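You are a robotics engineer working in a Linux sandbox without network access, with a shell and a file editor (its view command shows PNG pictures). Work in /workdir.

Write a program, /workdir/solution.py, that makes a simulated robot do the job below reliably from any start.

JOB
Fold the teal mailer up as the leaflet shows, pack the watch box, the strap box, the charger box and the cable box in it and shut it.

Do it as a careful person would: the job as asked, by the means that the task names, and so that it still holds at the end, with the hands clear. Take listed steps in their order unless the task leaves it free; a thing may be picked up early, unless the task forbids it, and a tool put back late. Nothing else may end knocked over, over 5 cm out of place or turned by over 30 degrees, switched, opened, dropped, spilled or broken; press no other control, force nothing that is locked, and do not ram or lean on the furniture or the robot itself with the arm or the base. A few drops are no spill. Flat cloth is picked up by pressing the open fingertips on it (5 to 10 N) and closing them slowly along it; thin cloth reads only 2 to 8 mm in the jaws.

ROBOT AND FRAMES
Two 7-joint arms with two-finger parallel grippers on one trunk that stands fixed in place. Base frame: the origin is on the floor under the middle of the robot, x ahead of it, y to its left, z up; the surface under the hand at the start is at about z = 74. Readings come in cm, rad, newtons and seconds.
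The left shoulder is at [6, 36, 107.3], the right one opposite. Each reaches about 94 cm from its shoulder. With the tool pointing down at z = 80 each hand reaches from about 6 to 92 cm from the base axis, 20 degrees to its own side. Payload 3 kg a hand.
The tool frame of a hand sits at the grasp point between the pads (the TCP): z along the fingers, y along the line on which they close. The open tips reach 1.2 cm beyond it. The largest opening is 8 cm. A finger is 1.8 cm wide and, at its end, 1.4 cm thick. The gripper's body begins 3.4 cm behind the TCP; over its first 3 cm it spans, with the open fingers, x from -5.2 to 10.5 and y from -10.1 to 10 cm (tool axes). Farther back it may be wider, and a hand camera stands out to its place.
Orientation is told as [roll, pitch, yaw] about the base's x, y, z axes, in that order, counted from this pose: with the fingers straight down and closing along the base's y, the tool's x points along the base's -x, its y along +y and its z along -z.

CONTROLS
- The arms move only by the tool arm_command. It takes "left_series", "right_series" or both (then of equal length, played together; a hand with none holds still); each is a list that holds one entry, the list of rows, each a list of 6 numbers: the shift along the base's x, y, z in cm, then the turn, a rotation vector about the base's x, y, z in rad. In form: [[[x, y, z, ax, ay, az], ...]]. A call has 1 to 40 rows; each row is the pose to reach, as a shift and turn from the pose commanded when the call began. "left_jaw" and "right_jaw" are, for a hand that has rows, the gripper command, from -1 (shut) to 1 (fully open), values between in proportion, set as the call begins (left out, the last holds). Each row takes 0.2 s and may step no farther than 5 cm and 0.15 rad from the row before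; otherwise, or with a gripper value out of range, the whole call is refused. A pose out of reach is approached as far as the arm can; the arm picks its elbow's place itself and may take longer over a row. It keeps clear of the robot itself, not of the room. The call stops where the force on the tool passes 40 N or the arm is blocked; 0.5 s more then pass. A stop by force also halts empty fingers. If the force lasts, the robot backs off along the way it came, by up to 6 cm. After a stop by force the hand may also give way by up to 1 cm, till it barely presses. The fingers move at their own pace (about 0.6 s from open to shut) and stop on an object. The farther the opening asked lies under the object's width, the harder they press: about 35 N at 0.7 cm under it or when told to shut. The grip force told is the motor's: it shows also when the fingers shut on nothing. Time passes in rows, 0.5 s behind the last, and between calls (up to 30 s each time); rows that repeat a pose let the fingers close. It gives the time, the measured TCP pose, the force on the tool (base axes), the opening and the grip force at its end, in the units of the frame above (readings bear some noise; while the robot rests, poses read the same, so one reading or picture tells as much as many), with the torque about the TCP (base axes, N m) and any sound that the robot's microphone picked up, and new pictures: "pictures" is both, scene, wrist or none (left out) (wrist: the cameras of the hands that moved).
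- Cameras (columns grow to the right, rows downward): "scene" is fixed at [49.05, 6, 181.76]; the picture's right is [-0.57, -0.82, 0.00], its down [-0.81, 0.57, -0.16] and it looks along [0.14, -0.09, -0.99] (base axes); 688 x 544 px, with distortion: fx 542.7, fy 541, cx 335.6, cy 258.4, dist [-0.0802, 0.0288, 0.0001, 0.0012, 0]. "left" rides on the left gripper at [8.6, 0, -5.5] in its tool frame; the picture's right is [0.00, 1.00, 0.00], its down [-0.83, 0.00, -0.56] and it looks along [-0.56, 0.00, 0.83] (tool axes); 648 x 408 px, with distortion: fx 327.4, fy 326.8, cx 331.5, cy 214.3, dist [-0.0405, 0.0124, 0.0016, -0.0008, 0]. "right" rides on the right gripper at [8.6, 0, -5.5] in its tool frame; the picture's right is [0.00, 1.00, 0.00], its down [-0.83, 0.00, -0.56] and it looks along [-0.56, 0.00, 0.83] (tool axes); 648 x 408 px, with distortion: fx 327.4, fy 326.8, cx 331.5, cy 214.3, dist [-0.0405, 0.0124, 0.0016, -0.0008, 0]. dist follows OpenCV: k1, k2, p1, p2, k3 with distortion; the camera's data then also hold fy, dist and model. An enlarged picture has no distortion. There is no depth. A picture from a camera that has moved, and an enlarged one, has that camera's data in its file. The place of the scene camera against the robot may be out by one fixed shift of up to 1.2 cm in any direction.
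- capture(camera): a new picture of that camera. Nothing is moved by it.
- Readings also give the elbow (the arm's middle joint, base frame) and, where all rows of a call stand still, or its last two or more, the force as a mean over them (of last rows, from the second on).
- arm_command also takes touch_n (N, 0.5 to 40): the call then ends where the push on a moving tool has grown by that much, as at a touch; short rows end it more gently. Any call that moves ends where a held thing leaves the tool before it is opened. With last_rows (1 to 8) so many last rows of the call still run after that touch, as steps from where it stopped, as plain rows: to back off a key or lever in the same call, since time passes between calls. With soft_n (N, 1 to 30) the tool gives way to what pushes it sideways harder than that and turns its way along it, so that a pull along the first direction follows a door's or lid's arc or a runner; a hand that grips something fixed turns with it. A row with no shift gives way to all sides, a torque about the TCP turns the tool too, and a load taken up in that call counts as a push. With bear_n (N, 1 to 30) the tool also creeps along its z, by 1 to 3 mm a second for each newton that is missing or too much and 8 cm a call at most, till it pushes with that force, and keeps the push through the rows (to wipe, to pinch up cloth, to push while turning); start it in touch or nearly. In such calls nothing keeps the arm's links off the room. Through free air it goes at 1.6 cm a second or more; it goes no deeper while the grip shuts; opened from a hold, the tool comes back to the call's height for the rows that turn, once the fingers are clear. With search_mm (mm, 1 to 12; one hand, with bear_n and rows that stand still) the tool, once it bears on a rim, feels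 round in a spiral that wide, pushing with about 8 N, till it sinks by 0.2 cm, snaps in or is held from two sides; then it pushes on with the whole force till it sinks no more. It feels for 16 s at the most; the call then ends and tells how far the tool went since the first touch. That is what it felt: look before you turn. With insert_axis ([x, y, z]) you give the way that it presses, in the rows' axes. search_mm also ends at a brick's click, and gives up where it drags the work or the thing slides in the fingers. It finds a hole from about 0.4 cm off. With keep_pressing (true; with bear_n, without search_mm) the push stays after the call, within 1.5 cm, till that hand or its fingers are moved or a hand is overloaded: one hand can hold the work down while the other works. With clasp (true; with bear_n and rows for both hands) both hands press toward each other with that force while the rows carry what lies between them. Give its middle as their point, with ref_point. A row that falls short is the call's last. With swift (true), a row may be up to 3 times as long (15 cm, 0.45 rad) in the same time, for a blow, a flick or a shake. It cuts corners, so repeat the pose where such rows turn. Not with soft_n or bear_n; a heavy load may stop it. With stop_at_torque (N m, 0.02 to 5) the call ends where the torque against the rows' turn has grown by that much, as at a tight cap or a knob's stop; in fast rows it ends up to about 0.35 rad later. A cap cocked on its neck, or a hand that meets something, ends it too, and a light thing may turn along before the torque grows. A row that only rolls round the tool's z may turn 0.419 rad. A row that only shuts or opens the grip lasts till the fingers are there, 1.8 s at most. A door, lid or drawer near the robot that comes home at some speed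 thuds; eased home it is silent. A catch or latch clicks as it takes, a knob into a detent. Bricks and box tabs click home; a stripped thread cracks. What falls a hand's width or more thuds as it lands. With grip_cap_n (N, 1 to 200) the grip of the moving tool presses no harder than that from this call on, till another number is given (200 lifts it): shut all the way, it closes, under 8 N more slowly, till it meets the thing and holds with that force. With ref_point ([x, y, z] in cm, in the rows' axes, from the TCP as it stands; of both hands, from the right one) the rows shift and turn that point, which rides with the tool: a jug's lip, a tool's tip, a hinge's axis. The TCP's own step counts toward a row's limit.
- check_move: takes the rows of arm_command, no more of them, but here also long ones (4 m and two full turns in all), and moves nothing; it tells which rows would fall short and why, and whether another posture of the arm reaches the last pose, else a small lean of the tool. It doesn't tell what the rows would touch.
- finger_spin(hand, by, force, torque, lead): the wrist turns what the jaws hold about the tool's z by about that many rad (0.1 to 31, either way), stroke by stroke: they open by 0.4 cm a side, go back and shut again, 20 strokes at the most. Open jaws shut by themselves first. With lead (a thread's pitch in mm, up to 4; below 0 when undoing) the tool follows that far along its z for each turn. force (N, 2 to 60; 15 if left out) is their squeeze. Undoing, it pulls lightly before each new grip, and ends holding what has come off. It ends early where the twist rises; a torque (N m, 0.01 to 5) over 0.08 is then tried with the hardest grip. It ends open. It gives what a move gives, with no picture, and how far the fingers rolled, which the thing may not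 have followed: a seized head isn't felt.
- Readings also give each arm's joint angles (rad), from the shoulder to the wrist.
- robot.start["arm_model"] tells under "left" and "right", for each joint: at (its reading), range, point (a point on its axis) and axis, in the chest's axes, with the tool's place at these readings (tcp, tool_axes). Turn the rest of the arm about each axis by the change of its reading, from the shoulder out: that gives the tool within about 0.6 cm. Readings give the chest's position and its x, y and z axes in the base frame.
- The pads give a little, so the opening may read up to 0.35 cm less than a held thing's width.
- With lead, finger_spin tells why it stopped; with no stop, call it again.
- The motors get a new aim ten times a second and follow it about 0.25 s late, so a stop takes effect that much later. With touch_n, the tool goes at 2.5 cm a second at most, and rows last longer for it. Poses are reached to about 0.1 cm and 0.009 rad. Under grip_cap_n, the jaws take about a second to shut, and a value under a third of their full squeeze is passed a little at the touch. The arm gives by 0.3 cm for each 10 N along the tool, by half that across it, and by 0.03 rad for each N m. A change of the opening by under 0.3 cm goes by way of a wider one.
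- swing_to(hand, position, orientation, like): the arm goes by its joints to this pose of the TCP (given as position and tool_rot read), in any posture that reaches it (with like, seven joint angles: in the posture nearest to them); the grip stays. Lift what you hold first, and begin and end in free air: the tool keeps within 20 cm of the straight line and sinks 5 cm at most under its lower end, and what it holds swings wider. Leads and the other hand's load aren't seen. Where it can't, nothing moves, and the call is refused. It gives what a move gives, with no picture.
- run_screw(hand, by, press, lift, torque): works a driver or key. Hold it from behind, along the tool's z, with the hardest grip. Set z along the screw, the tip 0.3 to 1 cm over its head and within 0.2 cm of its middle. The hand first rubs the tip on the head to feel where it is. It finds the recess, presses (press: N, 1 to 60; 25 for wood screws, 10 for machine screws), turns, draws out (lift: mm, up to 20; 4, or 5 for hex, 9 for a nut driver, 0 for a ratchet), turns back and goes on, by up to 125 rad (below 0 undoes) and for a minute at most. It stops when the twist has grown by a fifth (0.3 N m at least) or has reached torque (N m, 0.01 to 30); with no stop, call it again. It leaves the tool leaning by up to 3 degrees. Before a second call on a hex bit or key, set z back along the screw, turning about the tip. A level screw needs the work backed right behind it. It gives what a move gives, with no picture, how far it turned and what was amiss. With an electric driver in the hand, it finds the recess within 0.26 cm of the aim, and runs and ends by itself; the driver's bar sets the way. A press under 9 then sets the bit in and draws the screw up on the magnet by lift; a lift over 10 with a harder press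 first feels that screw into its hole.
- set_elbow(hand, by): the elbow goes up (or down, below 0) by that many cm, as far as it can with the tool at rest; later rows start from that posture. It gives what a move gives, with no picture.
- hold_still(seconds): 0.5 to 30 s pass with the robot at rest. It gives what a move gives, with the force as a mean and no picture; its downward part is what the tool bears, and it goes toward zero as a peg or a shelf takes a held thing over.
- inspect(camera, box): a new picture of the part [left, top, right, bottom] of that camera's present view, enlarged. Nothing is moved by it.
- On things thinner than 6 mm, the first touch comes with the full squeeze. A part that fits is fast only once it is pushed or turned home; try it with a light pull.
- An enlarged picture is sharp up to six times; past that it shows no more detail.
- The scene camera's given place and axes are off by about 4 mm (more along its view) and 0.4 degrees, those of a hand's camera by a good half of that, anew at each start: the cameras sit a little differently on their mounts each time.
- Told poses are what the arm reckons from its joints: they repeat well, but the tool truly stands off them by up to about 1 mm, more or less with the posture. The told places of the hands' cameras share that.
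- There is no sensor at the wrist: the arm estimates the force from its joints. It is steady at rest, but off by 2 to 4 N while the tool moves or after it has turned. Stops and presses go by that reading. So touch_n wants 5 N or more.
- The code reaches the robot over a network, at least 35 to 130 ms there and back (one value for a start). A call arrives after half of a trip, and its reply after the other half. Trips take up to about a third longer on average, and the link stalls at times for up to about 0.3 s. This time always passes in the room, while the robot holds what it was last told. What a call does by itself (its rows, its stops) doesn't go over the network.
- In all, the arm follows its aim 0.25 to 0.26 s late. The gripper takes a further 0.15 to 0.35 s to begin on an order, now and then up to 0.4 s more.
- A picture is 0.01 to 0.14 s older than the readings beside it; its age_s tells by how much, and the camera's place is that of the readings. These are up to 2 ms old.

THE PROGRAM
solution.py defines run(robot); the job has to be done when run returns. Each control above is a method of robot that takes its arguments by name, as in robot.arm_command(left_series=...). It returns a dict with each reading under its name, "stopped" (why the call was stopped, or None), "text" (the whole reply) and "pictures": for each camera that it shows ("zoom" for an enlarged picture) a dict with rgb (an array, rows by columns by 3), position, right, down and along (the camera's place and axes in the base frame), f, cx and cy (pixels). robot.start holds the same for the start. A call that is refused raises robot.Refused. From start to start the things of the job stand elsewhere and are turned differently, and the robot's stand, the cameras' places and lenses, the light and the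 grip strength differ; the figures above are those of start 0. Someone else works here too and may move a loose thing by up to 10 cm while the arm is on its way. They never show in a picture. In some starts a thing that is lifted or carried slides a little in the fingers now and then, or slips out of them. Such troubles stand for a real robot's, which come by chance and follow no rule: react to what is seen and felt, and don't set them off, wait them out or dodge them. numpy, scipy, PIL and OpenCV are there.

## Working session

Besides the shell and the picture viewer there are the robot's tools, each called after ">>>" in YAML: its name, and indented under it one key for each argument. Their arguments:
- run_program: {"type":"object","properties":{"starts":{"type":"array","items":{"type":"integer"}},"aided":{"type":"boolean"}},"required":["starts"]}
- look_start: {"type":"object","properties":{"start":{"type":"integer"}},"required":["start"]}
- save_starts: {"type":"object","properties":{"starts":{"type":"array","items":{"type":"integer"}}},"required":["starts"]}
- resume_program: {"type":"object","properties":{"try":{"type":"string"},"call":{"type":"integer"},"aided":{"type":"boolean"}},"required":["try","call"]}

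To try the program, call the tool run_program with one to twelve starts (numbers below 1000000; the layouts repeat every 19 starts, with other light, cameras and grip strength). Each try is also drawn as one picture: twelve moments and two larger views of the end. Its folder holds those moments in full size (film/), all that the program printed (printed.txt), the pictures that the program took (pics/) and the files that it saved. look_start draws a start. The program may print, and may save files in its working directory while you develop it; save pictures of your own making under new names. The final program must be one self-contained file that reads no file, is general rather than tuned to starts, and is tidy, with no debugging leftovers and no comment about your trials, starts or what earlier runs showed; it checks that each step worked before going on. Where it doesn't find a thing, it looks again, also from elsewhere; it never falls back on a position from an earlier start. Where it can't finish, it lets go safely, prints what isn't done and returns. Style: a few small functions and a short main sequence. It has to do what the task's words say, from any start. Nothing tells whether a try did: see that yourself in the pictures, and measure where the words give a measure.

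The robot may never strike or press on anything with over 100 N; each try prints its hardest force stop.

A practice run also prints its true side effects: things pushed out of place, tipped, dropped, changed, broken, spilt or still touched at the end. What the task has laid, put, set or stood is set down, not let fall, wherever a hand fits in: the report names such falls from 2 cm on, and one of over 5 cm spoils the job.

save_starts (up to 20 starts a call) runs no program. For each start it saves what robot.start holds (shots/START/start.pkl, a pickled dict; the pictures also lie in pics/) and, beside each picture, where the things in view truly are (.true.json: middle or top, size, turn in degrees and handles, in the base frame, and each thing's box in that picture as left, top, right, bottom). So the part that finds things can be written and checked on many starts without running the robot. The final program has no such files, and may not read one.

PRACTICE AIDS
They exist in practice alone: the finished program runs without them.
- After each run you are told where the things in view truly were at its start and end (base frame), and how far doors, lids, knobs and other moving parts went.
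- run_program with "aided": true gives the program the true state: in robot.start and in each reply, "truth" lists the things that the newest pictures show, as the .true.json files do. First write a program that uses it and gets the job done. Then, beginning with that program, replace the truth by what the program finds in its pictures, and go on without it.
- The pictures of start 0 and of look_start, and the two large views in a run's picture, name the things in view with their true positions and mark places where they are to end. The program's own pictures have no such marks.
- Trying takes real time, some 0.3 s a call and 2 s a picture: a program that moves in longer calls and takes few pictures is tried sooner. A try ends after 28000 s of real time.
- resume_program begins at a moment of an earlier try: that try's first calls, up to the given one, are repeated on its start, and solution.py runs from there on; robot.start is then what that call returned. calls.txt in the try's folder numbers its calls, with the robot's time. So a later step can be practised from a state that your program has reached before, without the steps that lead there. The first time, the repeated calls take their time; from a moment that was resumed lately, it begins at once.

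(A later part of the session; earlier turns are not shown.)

View /workdir/view/a.png

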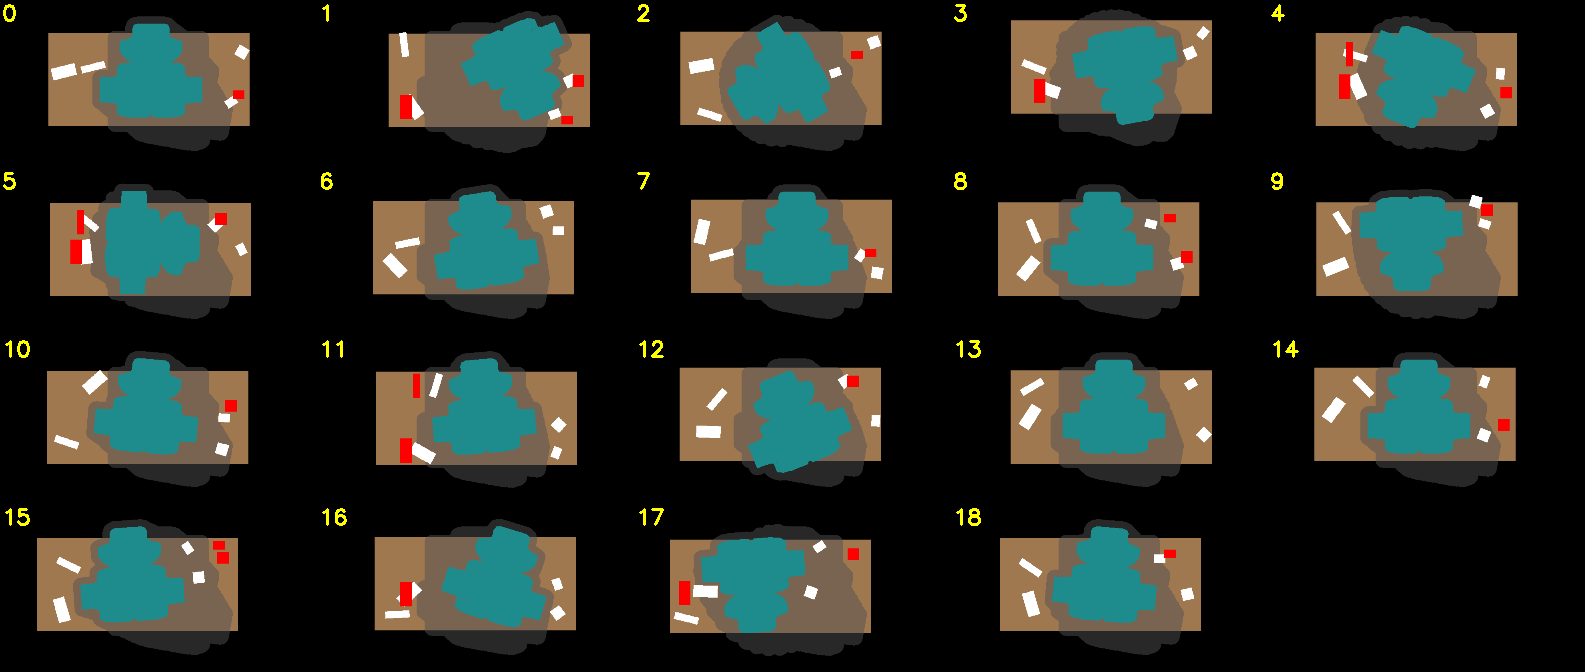

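```bash
cd /workdir; cat mk.sh; cat dev/c1.py
```

```text
cd /workdir; cat dev/c1.py dev/c2.py dev/c3.py > final.py
if [ "$1" = final ]; then cp final.py solution.py; else cat final.py dev/dbg.py $1 > solution.py; fi; python3 -m py_compile solution.py
"""Folds a roll-end mailer, packs four small boxes in it and shuts it.

Lengths are in cm and angles in degrees. The mailer's frame lies on the table under the
middle of its base, with x toward the lid and y to the left.
"""
from contextlib import suppress

import cv2
import numpy as np
from scipy import ndimage
from scipy.spatial.transform import Rotation as Rot

A = np.array
X, Y, Z = np.eye(3)
DOWN = np.diag([-1., 1., -1.])
SIDE = {'left': 1, 'right': -1}
OTHER = {'left': 'right', 'right': 'left'}
TABLE, TIP = 74., 1.22
HX, HY, WALL, CARD, MID = 5.65, 9.3, 5.8, .28, .14
BOXES = {'watch box': (10, 4.8, 1.8), 'strap box': (10, 2.8, 1.6),
         'charger box': (4.6, 4.6, 1.8), 'cable box': (3.4, 4.6, 1.6)}


class Trouble(Exception):
    """A step that did not go as planned."""


# ---------------------------------------------------------------- geometry

def sind(a):
    return np.sin(np.radians(a))


def cosd(a):
    return np.cos(np.radians(a))


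def wrap(a, period=360):
    return (a + period / 2) % period - period / 2


def arc(a, b, n=6):
    return np.linspace(a, b, n)


def turn(axis, angle):
    return cv2.Rodrigues(np.radians(angle) * A(axis, float) / (np.linalg.norm(axis) or 1))[0]


def hand(yaw=0, x=0, y=0):
    """The tool turned by yaw, its wrist then leaning by x and y degrees toward +x and +y."""
    return turn([-y, x, 0], np.hypot(x, y)) @ turn(Z, yaw) @ DOWN


class Frame:
    """A place and a turn on the table."""

    def __init__(self, x, y, yaw):
        self.values = A([x, y, yaw], float)
        self.origin, self.yaw, self.R = A([x, y, TABLE]), yaw, turn(Z, yaw)

    def point(self, p):
        return self.origin + A(p, float) @ self.R.T

    def local(self, p):
        return (p - self.origin) @ self.R

    def pose(self, p, R, tool_point=(0, 0, 0)):
        """The tool's pose that brings tool_point to p, with the tool's axes R."""
        return self.point(A(p, float) - R @ A(tool_point, float)), self.R @ R


def dotted(corners):
    """A closed outline as a row of points."""
    corners = A(corners, float)
    return np.vstack([np.linspace(a, b, int(np.linalg.norm(b - a) / .6) + 1, endpoint=False)
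                      for a, b in zip(corners, np.roll(corners, -1, 0))])


def die_cut():
    """Each panel's parent, the way it leads from its crease, and its outline, which begins on the crease."""
    def both(half):
        return half + [(x, -y) for x, y in half[::-1]]

    def across(half, s):
        return [(x, s * y) for y, x in both(half)]

    panels = {'base': (None, X, both([(-HX, HY), (HX, HY)])),
              'front': ('base', -X, both([(-HX, 9), (-11.45, 9), (-11.45, 1.1), (-10.5, .55)])),
              'back': ('base', X, both([(HX, 9), (11.45, 9)])),
              'lid': ('back', X, both([(11.45, 8.2), (22.35, 8.2)])),
              'flap': ('lid', X, both([(22.35, 7.73), (25.6, 7.73), (26.95, 7.1), (27.58, 5.7)]))}
    ear = [(5.95, 9), (11.25, 9), (11.05, 11.8), (9.65, 14.22), (5.95, 14.22)]
    wing = [(11.7, 8.2), (12.6, 10.1), (14.2, 11.8), (16.3, 13.08), (20.05, 13.08), (21.7, 8.2)]
    for h, s in SIDE.items():
        panels[h + ' front ear'] = 'front', s * Y, [(-x, s * y) for x, y in ear]
        panels[h + ' back ear'] = 'back', s * Y, [(x, s * y) for x, y in ear]
        panels[h + ' wing'] = 'lid', s * Y, [(x, s * y) for x, y in wing]
        panels[h + ' wall'] = 'base', s * Y, across([(HY, 5.78), (15.1, 5.78)], s)
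        panels[h + ' rim'] = h + ' wall', s * Y, across([(15.1, 5.35), (15.8, 5.35)], s)
        panels[h + ' lining'] = h + ' rim', s * Y, across([(15.8, 5.35), (21.38, 5.08)], s)
    return {name: (parent, np.cross(way, Z), dotted([(x, y, MID) for x, y in corners]))
            for name, (parent, way, corners) in panels.items()}


PANELS = die_cut()


def mailer_faces(folds, eye):
    """The outline of each panel, with its thickness, as the eye sees it."""
    tilt = turn(Y, folds.get('tilt', 0))
    moves, faces = {None: (tilt, HX * (X - tilt @ X))}, []
    for name, (parent, axis, rim) in PANELS.items():
        (R, t), S = moves[parent], turn(axis, folds.get(name, 0) + (name == 'back') * folds.get('tilt', 0))
        R, t = moves[name] = R @ S, t + R @ (rim[0] - S @ rim[0])
        face = rim @ R.T + t
        outward = np.cross(np.roll(face, -1, 0) - face, R[:, 2])
        outward *= np.sign(outward[0] @ (face[0] - face.mean(0)))
        hidden = -np.sign(((eye - face) * outward).sum(1, keepdims=True))
        faces.append(face + MID * R[:, 2] * np.sign((eye - face[0]) @ R[:, 2]) * hidden)
    return faces


def box_faces(size, floor=0):
    """The outlines of a box's top and sides."""
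    top = A([(1, 1, 2), (1, -1, 2), (-1, -1, 2), (-1, 1, 2)]) * size / 2 + floor * Z
    foot = top - size[2] * Z
    return [dotted(top)] + [dotted([top[i - 1], top[i], foot[i], foot[i - 1]]) for i in range(4)]


# ---------------------------------------------------------------- vision

SCALE, CORNER = 6, A([28., -66.])
GRID = np.stack([*(np.indices((84 * SCALE, 132 * SCALE)) / SCALE + CORNER[:, None, None]),
                 np.full((84 * SCALE, 132 * SCALE), TABLE)], -1)


def cell(points):
    """Row and column in the map of the table."""
    return (points[..., :2] - CORNER) * SCALE


def paint(outlines):
    mask = np.zeros(GRID.shape[:2], np.uint8)
    for points in outlines:
        cv2.fillPoly(mask, [np.int32(cell(points)[:, ::-1].clip(-2000, 2000) * 16)], 1, shift=4)
    return mask > 0


def morph(mask, how, size):
    disc = cv2.getStructuringElement(cv2.MORPH_ELLIPSE, (int(size * SCALE) | 1,) * 2)
    return cv2.morphologyEx(np.uint8(mask), how, disc) > 0


def depth_in(mask):
    """How far each cell lies inside the mask."""
    return np.maximum(cv2.distanceTransform(np.uint8(mask), cv2.DIST_L2, 5) - .5, 0) / SCALE


def sample(field, points, outside=0):
    return ndimage.map_coordinates(field, cell(points).T, order=1, cval=outside)


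def patches(mask, least, most):
    """The connected parts of the mask that have a fitting area."""
    count, labels, stats, _ = cv2.connectedComponentsWithStats(np.uint8(mask))
    return [labels == i for i in range(1, count) if least < stats[i, cv2.CC_STAT_AREA] / SCALE ** 2 < most]


class View:
    """A hand camera's picture, laid out as a map of the table and sorted by colour against the wood."""

    def __init__(self, h, picture, fingertips):
        self.h, self.eye, self.picture = h, A(picture['position']), picture
        self.axes = A([picture['right'], picture['down'], picture['along']]).T
        column, row, ahead = self.pixels(GRID)
        height, width = picture['rgb'].shape[:2]
        last_row = min(height - 2, self.pixels(fingertips)[1] - 6)
        self.seen = ahead & (column > 1) & (column < width - 2) & (row > 1) & (row < last_row)
        rgb = cv2.remap(cv2.GaussianBlur(np.float32(picture['rgb']), (0, 0), .7), column, row, cv2.INTER_LINEAR)
        r, g, b = np.log(rgb + 4).transpose(2, 0, 1)
        shades = A([r - g, b - g, g])
        wood = self.seen & (r - g > .05) & (r - g < .4) & (b - g < -.15)
        wood &= g >= np.median(g[wood])
        self.red, self.blue, self.light = shades - np.median(shades[:, wood], 1)[:, None, None]
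        self.masks = {}

    def pixels(self, points):
        p, d = self.picture, (points - self.eye) @ self.axes
        x, y = (np.clip(d[..., i] / np.maximum(d[..., 2], 1), -2, 2) for i in (0, 1))
        k1, k2, p1, p2, k3 = p.get('dist', np.zeros(5))
        r2 = x * x + y * y
        gain = 1 + k1 * r2 + k2 * r2 ** 2 + k3 * r2 ** 3
        x, y = x * gain + 2 * p1 * x * y + p2 * (r2 + 2 * x * x), y * gain + p1 * (r2 + 2 * y * y) + 2 * p2 * x * y
        return np.float32(p['cx'] + p['f'] * x), np.float32(p['cy'] + p.get('fy', p['f']) * y), d[..., 2] > 1

    def shadow(self, points, values):
        """Where the points show on the map, given the errors of the camera's mount."""
        mount = A([values.get((self.h, i), 0) for i in range(6)])
        rays = ((points - self.eye) @ self.axes - mount[:3]) @ turn(mount[3:], np.linalg.norm(mount[3:])) @ self.axes.T
        return self.eye + rays * (TABLE - self.eye[2]) / np.minimum(rays[:, 2:], -1)

    def sort(self, name):
        """The cells that show the thing, and those that surely do not."""
        if name not in self.masks:
            red, blue, light = self.red, self.blue, self.light
            grey = (abs(red + .17) < .17) & (blue > .15)
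            black = morph(grey & (light < -1) | (abs(red) < .2) & (light < -1.7), cv2.MORPH_DILATE, 1) & (light < -.9)
            thing = {'mailer': (red < -.36) & (blue < .6), 'cable box': (red < -.3) & (blue > .48),
                     'strap box': red > .25, 'watch box': black,
                     'charger box': grey & (light > -.15)}[name] & self.seen
            thing = morph(morph(thing, cv2.MORPH_OPEN, .5), cv2.MORPH_CLOSE, .8 if name == 'mailer' else 1.5)
            unsure = morph(grey & ~thing, cv2.MORPH_OPEN, .5)
            self.masks[name] = thing, self.seen & ~thing & ~unsure
        return self.masks[name]


def outlines(view, name, values):
    """The thing's faces as the view would show them."""
    M = Frame(values['x'], values['y'], values['yaw'])
    faces = mailer_faces(values, M.local(view.eye)) if name == 'mailer' else box_faces(BOXES[name], values['floor'])
    if name == 'charger box':  # only its top is white; in the shade its sides look like the wood
        faces = faces[:1]
    return np.split(view.shadow(M.point(np.vstack(faces)), values), np.cumsum([len(f) for f in faces])[:-1])


def agreement(views, name, values):
    """The area in which the thing would lie on its colour, less that in which it would not."""
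    pairs = [(paint(outlines(v, name, values)), *v.sort(name)) for v in views]
    return sum((model & thing).sum() - (model & rest).sum() for model, thing, rest in pairs) / SCALE ** 2


def fit(views, name, values, free):
    """Fits the values named in free (each with its spread) to the thing's edges.

    Returns all values and the share of the edges in view that miss the picture's.
    """
    fields = [depth_in(v.sort(name)[1]) - depth_in(v.sort(name)[0]) for v in views]
    start, spread = A([values.get(k, 0.) for k in free]), A(list(free.values()))

    def moved(steps):
        return {**values, **dict(zip(free, start + steps * spread))}

    def misses(steps):
        return np.concatenate([sample(field, np.vstack(outlines(v, name, moved(steps)))[rim]) for v, field, rim in zip(views, fields, rims)])

    steps, unit = np.zeros(len(free)), np.eye(len(free))
    for tolerance in (1.5, .7, .3, .15):
        rims = []
        for v in views:
            faces = outlines(v, name, moved(steps))
            inside = depth_in(morph(paint(faces), cv2.MORPH_CLOSE, .8 if name == 'mailer' else 0))
            rims.append(sample(inside + ~v.seen, np.vstack(faces), 1) < .2)
        for _ in range(3):
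            off = misses(steps)
            slopes = A([misses(steps + d) - off for d in .01 * unit]) / .01
            weighted = slopes / (1 + (off / tolerance) ** 2)
            change = np.linalg.solve(weighted @ slopes.T + .25 * unit, weighted @ off + .25 * steps)
            steps -= change / max(1, abs(change).max())
    off = abs(misses(steps))
    return moved(steps), (off > .45).sum() / (off > 0).sum() if (off > 0).sum() > 15 else 1


def search(views, name, values):
    """The thing's likeliest place and turn among the patches of its colour, or None."""
    area = 1000 if name == 'mailer' else BOXES[name][0] * BOXES[name][1]
    guesses = []
    for v in views:
        thing, rest = v.sort(name)
        for patch in patches(thing, .15 * area if name == 'mailer' else .4 * area, 2.2 * area):
            if rest[morph(patch, cv2.MORPH_DILATE, 4) & ~patch & v.seen].mean() > .4:
                x, y, _ = GRID[patch].mean(0)
                for yaw in range(0, 360 if name == 'mailer' else 180, 10):
                    guess = {**values, 'x': x, 'y': y, 'yaw': yaw}
                    dx, dy, _ = GRID[paint(outlines(v, name, guess))].mean(0) - [x, y, 0]
                    guesses.append({**guess, 'x': x - dx, 'y': y - dy})
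    return max(guesses, key=lambda guess: agreement(views, name, guess), default=None)


def table_end(view, axis, low, high, band):
    """Where, between low and high along the axis, the brightness of the table's wood ends."""
    across = GRID[..., 1 - axis]
    wood = view.seen & (view.red > -.12) & (view.red < .3) & (view.blue < .15) & (across > band[0]) & (across < band[1])
    tone = np.ma.median(np.ma.array(view.light - 3 * view.red, mask=~wood), 1 - axis)
    places = CORNER[axis] + np.arange(len(tone)) / SCALE
    jump = (tone[6:] - tone[:-6]).filled(0) * (1, -1)[axis]
    return places[3:-3][np.argmax(jump * (places[3:-3] > low) * (places[3:-3] < high))]
```

```bash
cd /workdir; cat dev/c2.py
```

```text
# ---------------------------------------------------------------- motion

def up(pose, d):
    return pose[0] + d * Z, pose[1]


def away(pose, d):
    return pose[0] - d * pose[1][:, 2], pose[1]


def split(R, h):
    """The arguments of hand() that give R, with the yaw inside the wrist's range."""
    wrist = -R[:, 2]
    x, y = np.degrees(np.arccos(np.clip(wrist[2], -1, 1))) * wrist[:2] / max(np.hypot(*wrist[:2]), 1e-9)
    flat = DOWN @ hand(0, x, y).T @ R @ DOWN
    return A([wrap(np.degrees(np.arctan2(flat[1, 0], flat[0, 0])) + 70 * SIDE[h]) - 70 * SIDE[h], x, y])


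def between(a, b):
    """The shift and the turn from pose a to pose b."""
    return np.r_[b[0] - a[0], Rot.from_matrix(b[1] @ a[1].T).as_rotvec()]


def eased(paths, step):
    """Poses along each hand's path, in time with each other, that begin and end gently."""
    legs = {h: A([between(a, b) for a, b in zip(path, path[1:])]) for h, path in paths.items()}
    sizes = [np.maximum(np.linalg.norm(d[:, :3], axis=1), np.linalg.norm(d[:, 3:], axis=1) * max(step, 1) / .13) for d in legs.values()]
    ends = np.r_[0, np.cumsum(np.max(sizes, 0) + 1e-6)]
    pace = np.zeros(0)
    while pace.sum() < ends[-1]:
        count = np.arange(1, len(pace) + 2)
        pace = np.minimum(step, np.minimum(count, .5 * count[::-1] ** 1.5))
    marks = np.interp(np.cumsum(pace) / pace.sum() * ends[-1], ends, np.arange(len(ends)))
    marks = [(i, u - i) for u in marks for i in [min(int(u), len(ends) - 2)]]
    return {h: [(path[i][0] + f * legs[h][i, :3], Rot.from_rotvec(f * legs[h][i, 3:]).as_matrix() @ path[i][1]) for i, f in marks]
            for h, path in paths.items()}


class Rig:
    """The two arms and grippers."""

    def __init__(self, robot):
        self.robot, self.last, self.busy = robot, robot.start, 'left'
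        self.aim = {h: self.pose(h) for h in SIDE}

    def pose(self, h):
        return A(self.last[h + '_position'], float), Rot.from_euler('xyz', self.last[h + '_tool_rot']).as_matrix() @ DOWN

    def height(self, h):
        return self.last[h + '_position'][2] - TABLE

    def width(self, h):
        return self.last[h + '_width']

    def go(self, paths, step=4., hold=0, jaws=None, **options):
        """Moves the hands along their paths, by step cm a row at most, and stays for hold rows more."""
        paths = {h: [self.aim[h]] + (path if isinstance(path, list) else [path]) for h, path in paths.items()}
        options.update({h + '_jaw': float(np.clip(width / 4 - 1, -1, 1)) for h, width in (jaws or {}).items()})
        rows = {h: poses + poses[-1:] * hold for h, poses in eased(paths, step).items()}
        self.busy = list(rows)[-1]
        for i in range(0, max(map(len, rows.values())), 40):
            series = {h + '_series': [[between(self.aim[h], pose).tolist() for pose in rows[h][i:i + 40]]] for h in rows}
            try:
                self.last = self.robot.arm_command(**series, **options)
            except self.robot.Refused as refusal:
                raise Trouble(f'a move was refused ({refusal})')
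            stopped, short = self.last['stopped'], 'short by' in self.last['text']
            for h in rows:
                self.aim[h] = self.pose(h) if stopped or short or 'bear_n' in options else rows[h][i:i + 40][-1]
            if stopped and 'left the tool' in stopped:
                return
            if stopped:
                raise Trouble(f'a move was stopped ({stopped})')
        if short and max(np.linalg.norm(self.aim[h][0] - rows[h][-1][0]) for h in rows) > .6:
            raise Trouble('a place was out of reach')

    def move(self, h, path, step=4., hold=0, jaw=None, **options):
        self.go({h: path}, step, hold, None if jaw is None else {h: jaw}, **options)

    def route(self, h, goal, top):
        """A path to the goal that crosses the table top cm over it."""
        a, b = (np.r_[p[:2], TABLE + top, split(R, h)] for p, R in (self.aim[h], goal))
        return [(v[:3], hand(*v[3:])) for v in arc(a, b, 7)] + [goal]

    def travel(self, goals, top=25, jaw=None):
        self.go({h: self.route(h, goal, top) for h, goal in goals.items()}, jaws=None if jaw is None else dict.fromkeys(goals, jaw))

    def wait(self, seconds):
        self.last = self.robot.hold_still(seconds=seconds)

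    def let_go(self):
        """Draws the hands up out of the work: first the one that moved last, while the other still holds."""
        for h in [self.busy, OTHER[self.busy]] * 2:
            with suppress(Trouble):
                if self.height(h) < 22:
                    if self.width(h) > .1 and abs(self.last[h + '_gripper_force']) > 5:
                        self.move(h, up(self.aim[h], .25), hold=2, jaw=self.width(h) + 2.7)
                    free = away(up(self.aim[h], 1.5), 4.5)
                    self.move(h, [up(self.aim[h], 1.5), free, up(free, TABLE + 27 - free[0][2])], step=3)
                    self.aim[h] = self.pose(h)

    def straighten(self, h):
        """Brings the elbow, which wanders inward as the hand turns, back behind its shoulder."""
        if np.abs(A(self.last[h + '_joint angles'])[[0, 2]]).max() > .5:
            with suppress(self.robot.Refused):
                self.last = self.robot.swing_to(hand=h, position=self.aim[h][0].tolist(), orientation=[0, 0, 0], like=[0, -.5, 0, 2.3, 0, 1.4, 0])
                self.aim[h] = self.pose(h)

    def view(self, h):
        place, R = self.pose(h)
        return View(h, self.robot.capture(camera=h)['pictures'][h], place + R @ [.9, 0, TIP])


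# ---------------------------------------------------------------- what is where

def frame(values):
    return Frame(values['x'], values['y'], values['yaw'])


class Scene:
    """What the hand cameras have shown of the table, the mailer and the boxes."""

    def __init__(self, rig):
        self.rig, self.mailer, self.views = rig, {}, []
        self.mount = {(h, i): 0 for h in SIDE for i in range(6)}

    def survey(self, x=43, y=24):
        """Looks at the whole table from its front."""
        goals = {h: (A([x, y * s, TABLE + 46]), hand()) for h, s in SIDE.items()}
        goals = {h: goal for h, goal in goals.items() if np.abs(between(self.rig.aim[h], goal)).max() > .2}
        if goals:
            self.rig.travel(goals, top=35, jaw=8)
        for h in SIDE:
            self.rig.straighten(h)
        self.views = [self.rig.view(h) for h in SIDE]

    def side_views(self):
        M = Frame(np.clip(self.mailer['x'], 50, 60), np.clip(self.mailer['y'], -6, 6), 0)
        self.rig.travel({h: M.pose([8, 18 * s, 35], hand(-90 * s)) for h, s in SIDE.items()}, top=30, jaw=8)
        return [self.rig.view(h) for h in SIDE]

    def find_table(self):
        """The table's front edge and left end."""
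        self.edge = np.mean([table_end(v, 0, 39, 56, (-30, 34)) for v in self.views])
        self.left_end = table_end(self.views[0], 1, 30, 62, (self.edge + 2, self.edge + 30))

    def bare_table(self):
        wood = [v.seen & (abs(v.red) < .14) & (abs(v.blue) < .2) & (v.light > -.7) for v in self.views]
        inside = (GRID[..., 0] > self.edge + 1) & (GRID[..., 0] < self.edge + 40) & (GRID[..., 1] < self.left_end - 1)
        return morph(wood[0] | wood[1], cv2.MORPH_CLOSE, 1) & inside

    def match(self, views, folds):
        """The mailer's values that fit the views best, with the folds named as they are expected or else as they show."""
        free, fits = {'x': 3, 'y': 3, 'yaw': 8, **dict.fromkeys(folds, 10)}, []
        if not folds and 'back' not in self.mailer:  # the flat blank also shows how the cameras sit on their mounts
            free.update(dict.fromkeys(self.mount, .15))
        expected = {**self.mailer, **self.mount, **folds}
        for start in (lambda: self.mailer and expected, lambda: search(views, 'mailer', expected),
                      lambda: search(views, 'mailer', {**self.mailer, **self.mount})):
            values = start()
            if values:
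                values = fit(views, 'mailer', values, free)[0]
                for name in folds:
                    trials = [{**values, name: a} for a in [values[name], *range(-10 if folds[name] >= 0 else -100, 121, 10)]]
                    values = max(trials, key=lambda t: agreement(views, 'mailer', t) - .06 * abs(t[name] - values[name]))
                fits.append(fit(views, 'mailer', values, free))
                if fits[-1][1] < .12:
                    break
        return min(fits, key=lambda f: f[1], default=(None, 1))

    def find_mailer(self, folds=None, sides=False):
        """Measures the mailer's place and the folds named, from the front and, if asked, from its sides too."""
        for x, y in ((43, 24), (40, 20), (47, 28)):
            views = self.side_views() if sides else []
            self.survey(x, y)
            values, misfit = self.match(self.views + views, folds or {})
            if misfit < .35:
                self.mailer, self.mount = values, {k: values[k] for k in self.mount}
                return
        raise Trouble('the mailer was not found')

    def box_in(self, views, name, floor=0):
        """The box's frame as the views show it, or None."""
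        guess = search(views, name, {**self.mount, 'floor': floor})
        if guess:
            values = fit(views, name, guess, {'x': 2, 'y': 2, 'yaw': 15})[0]
            if agreement(views, name, values) > .5 * BOXES[name][0] * BOXES[name][1]:
                return frame(values)

    def find_box(self, name):
        for x, y in ((40, 32), (50, 20), (48, 36), (43, 24)):
            box = self.box_in(self.views, name)
            if box:
                return box
            self.survey(x, y)
        raise Trouble(f'the {name} was not found')
```

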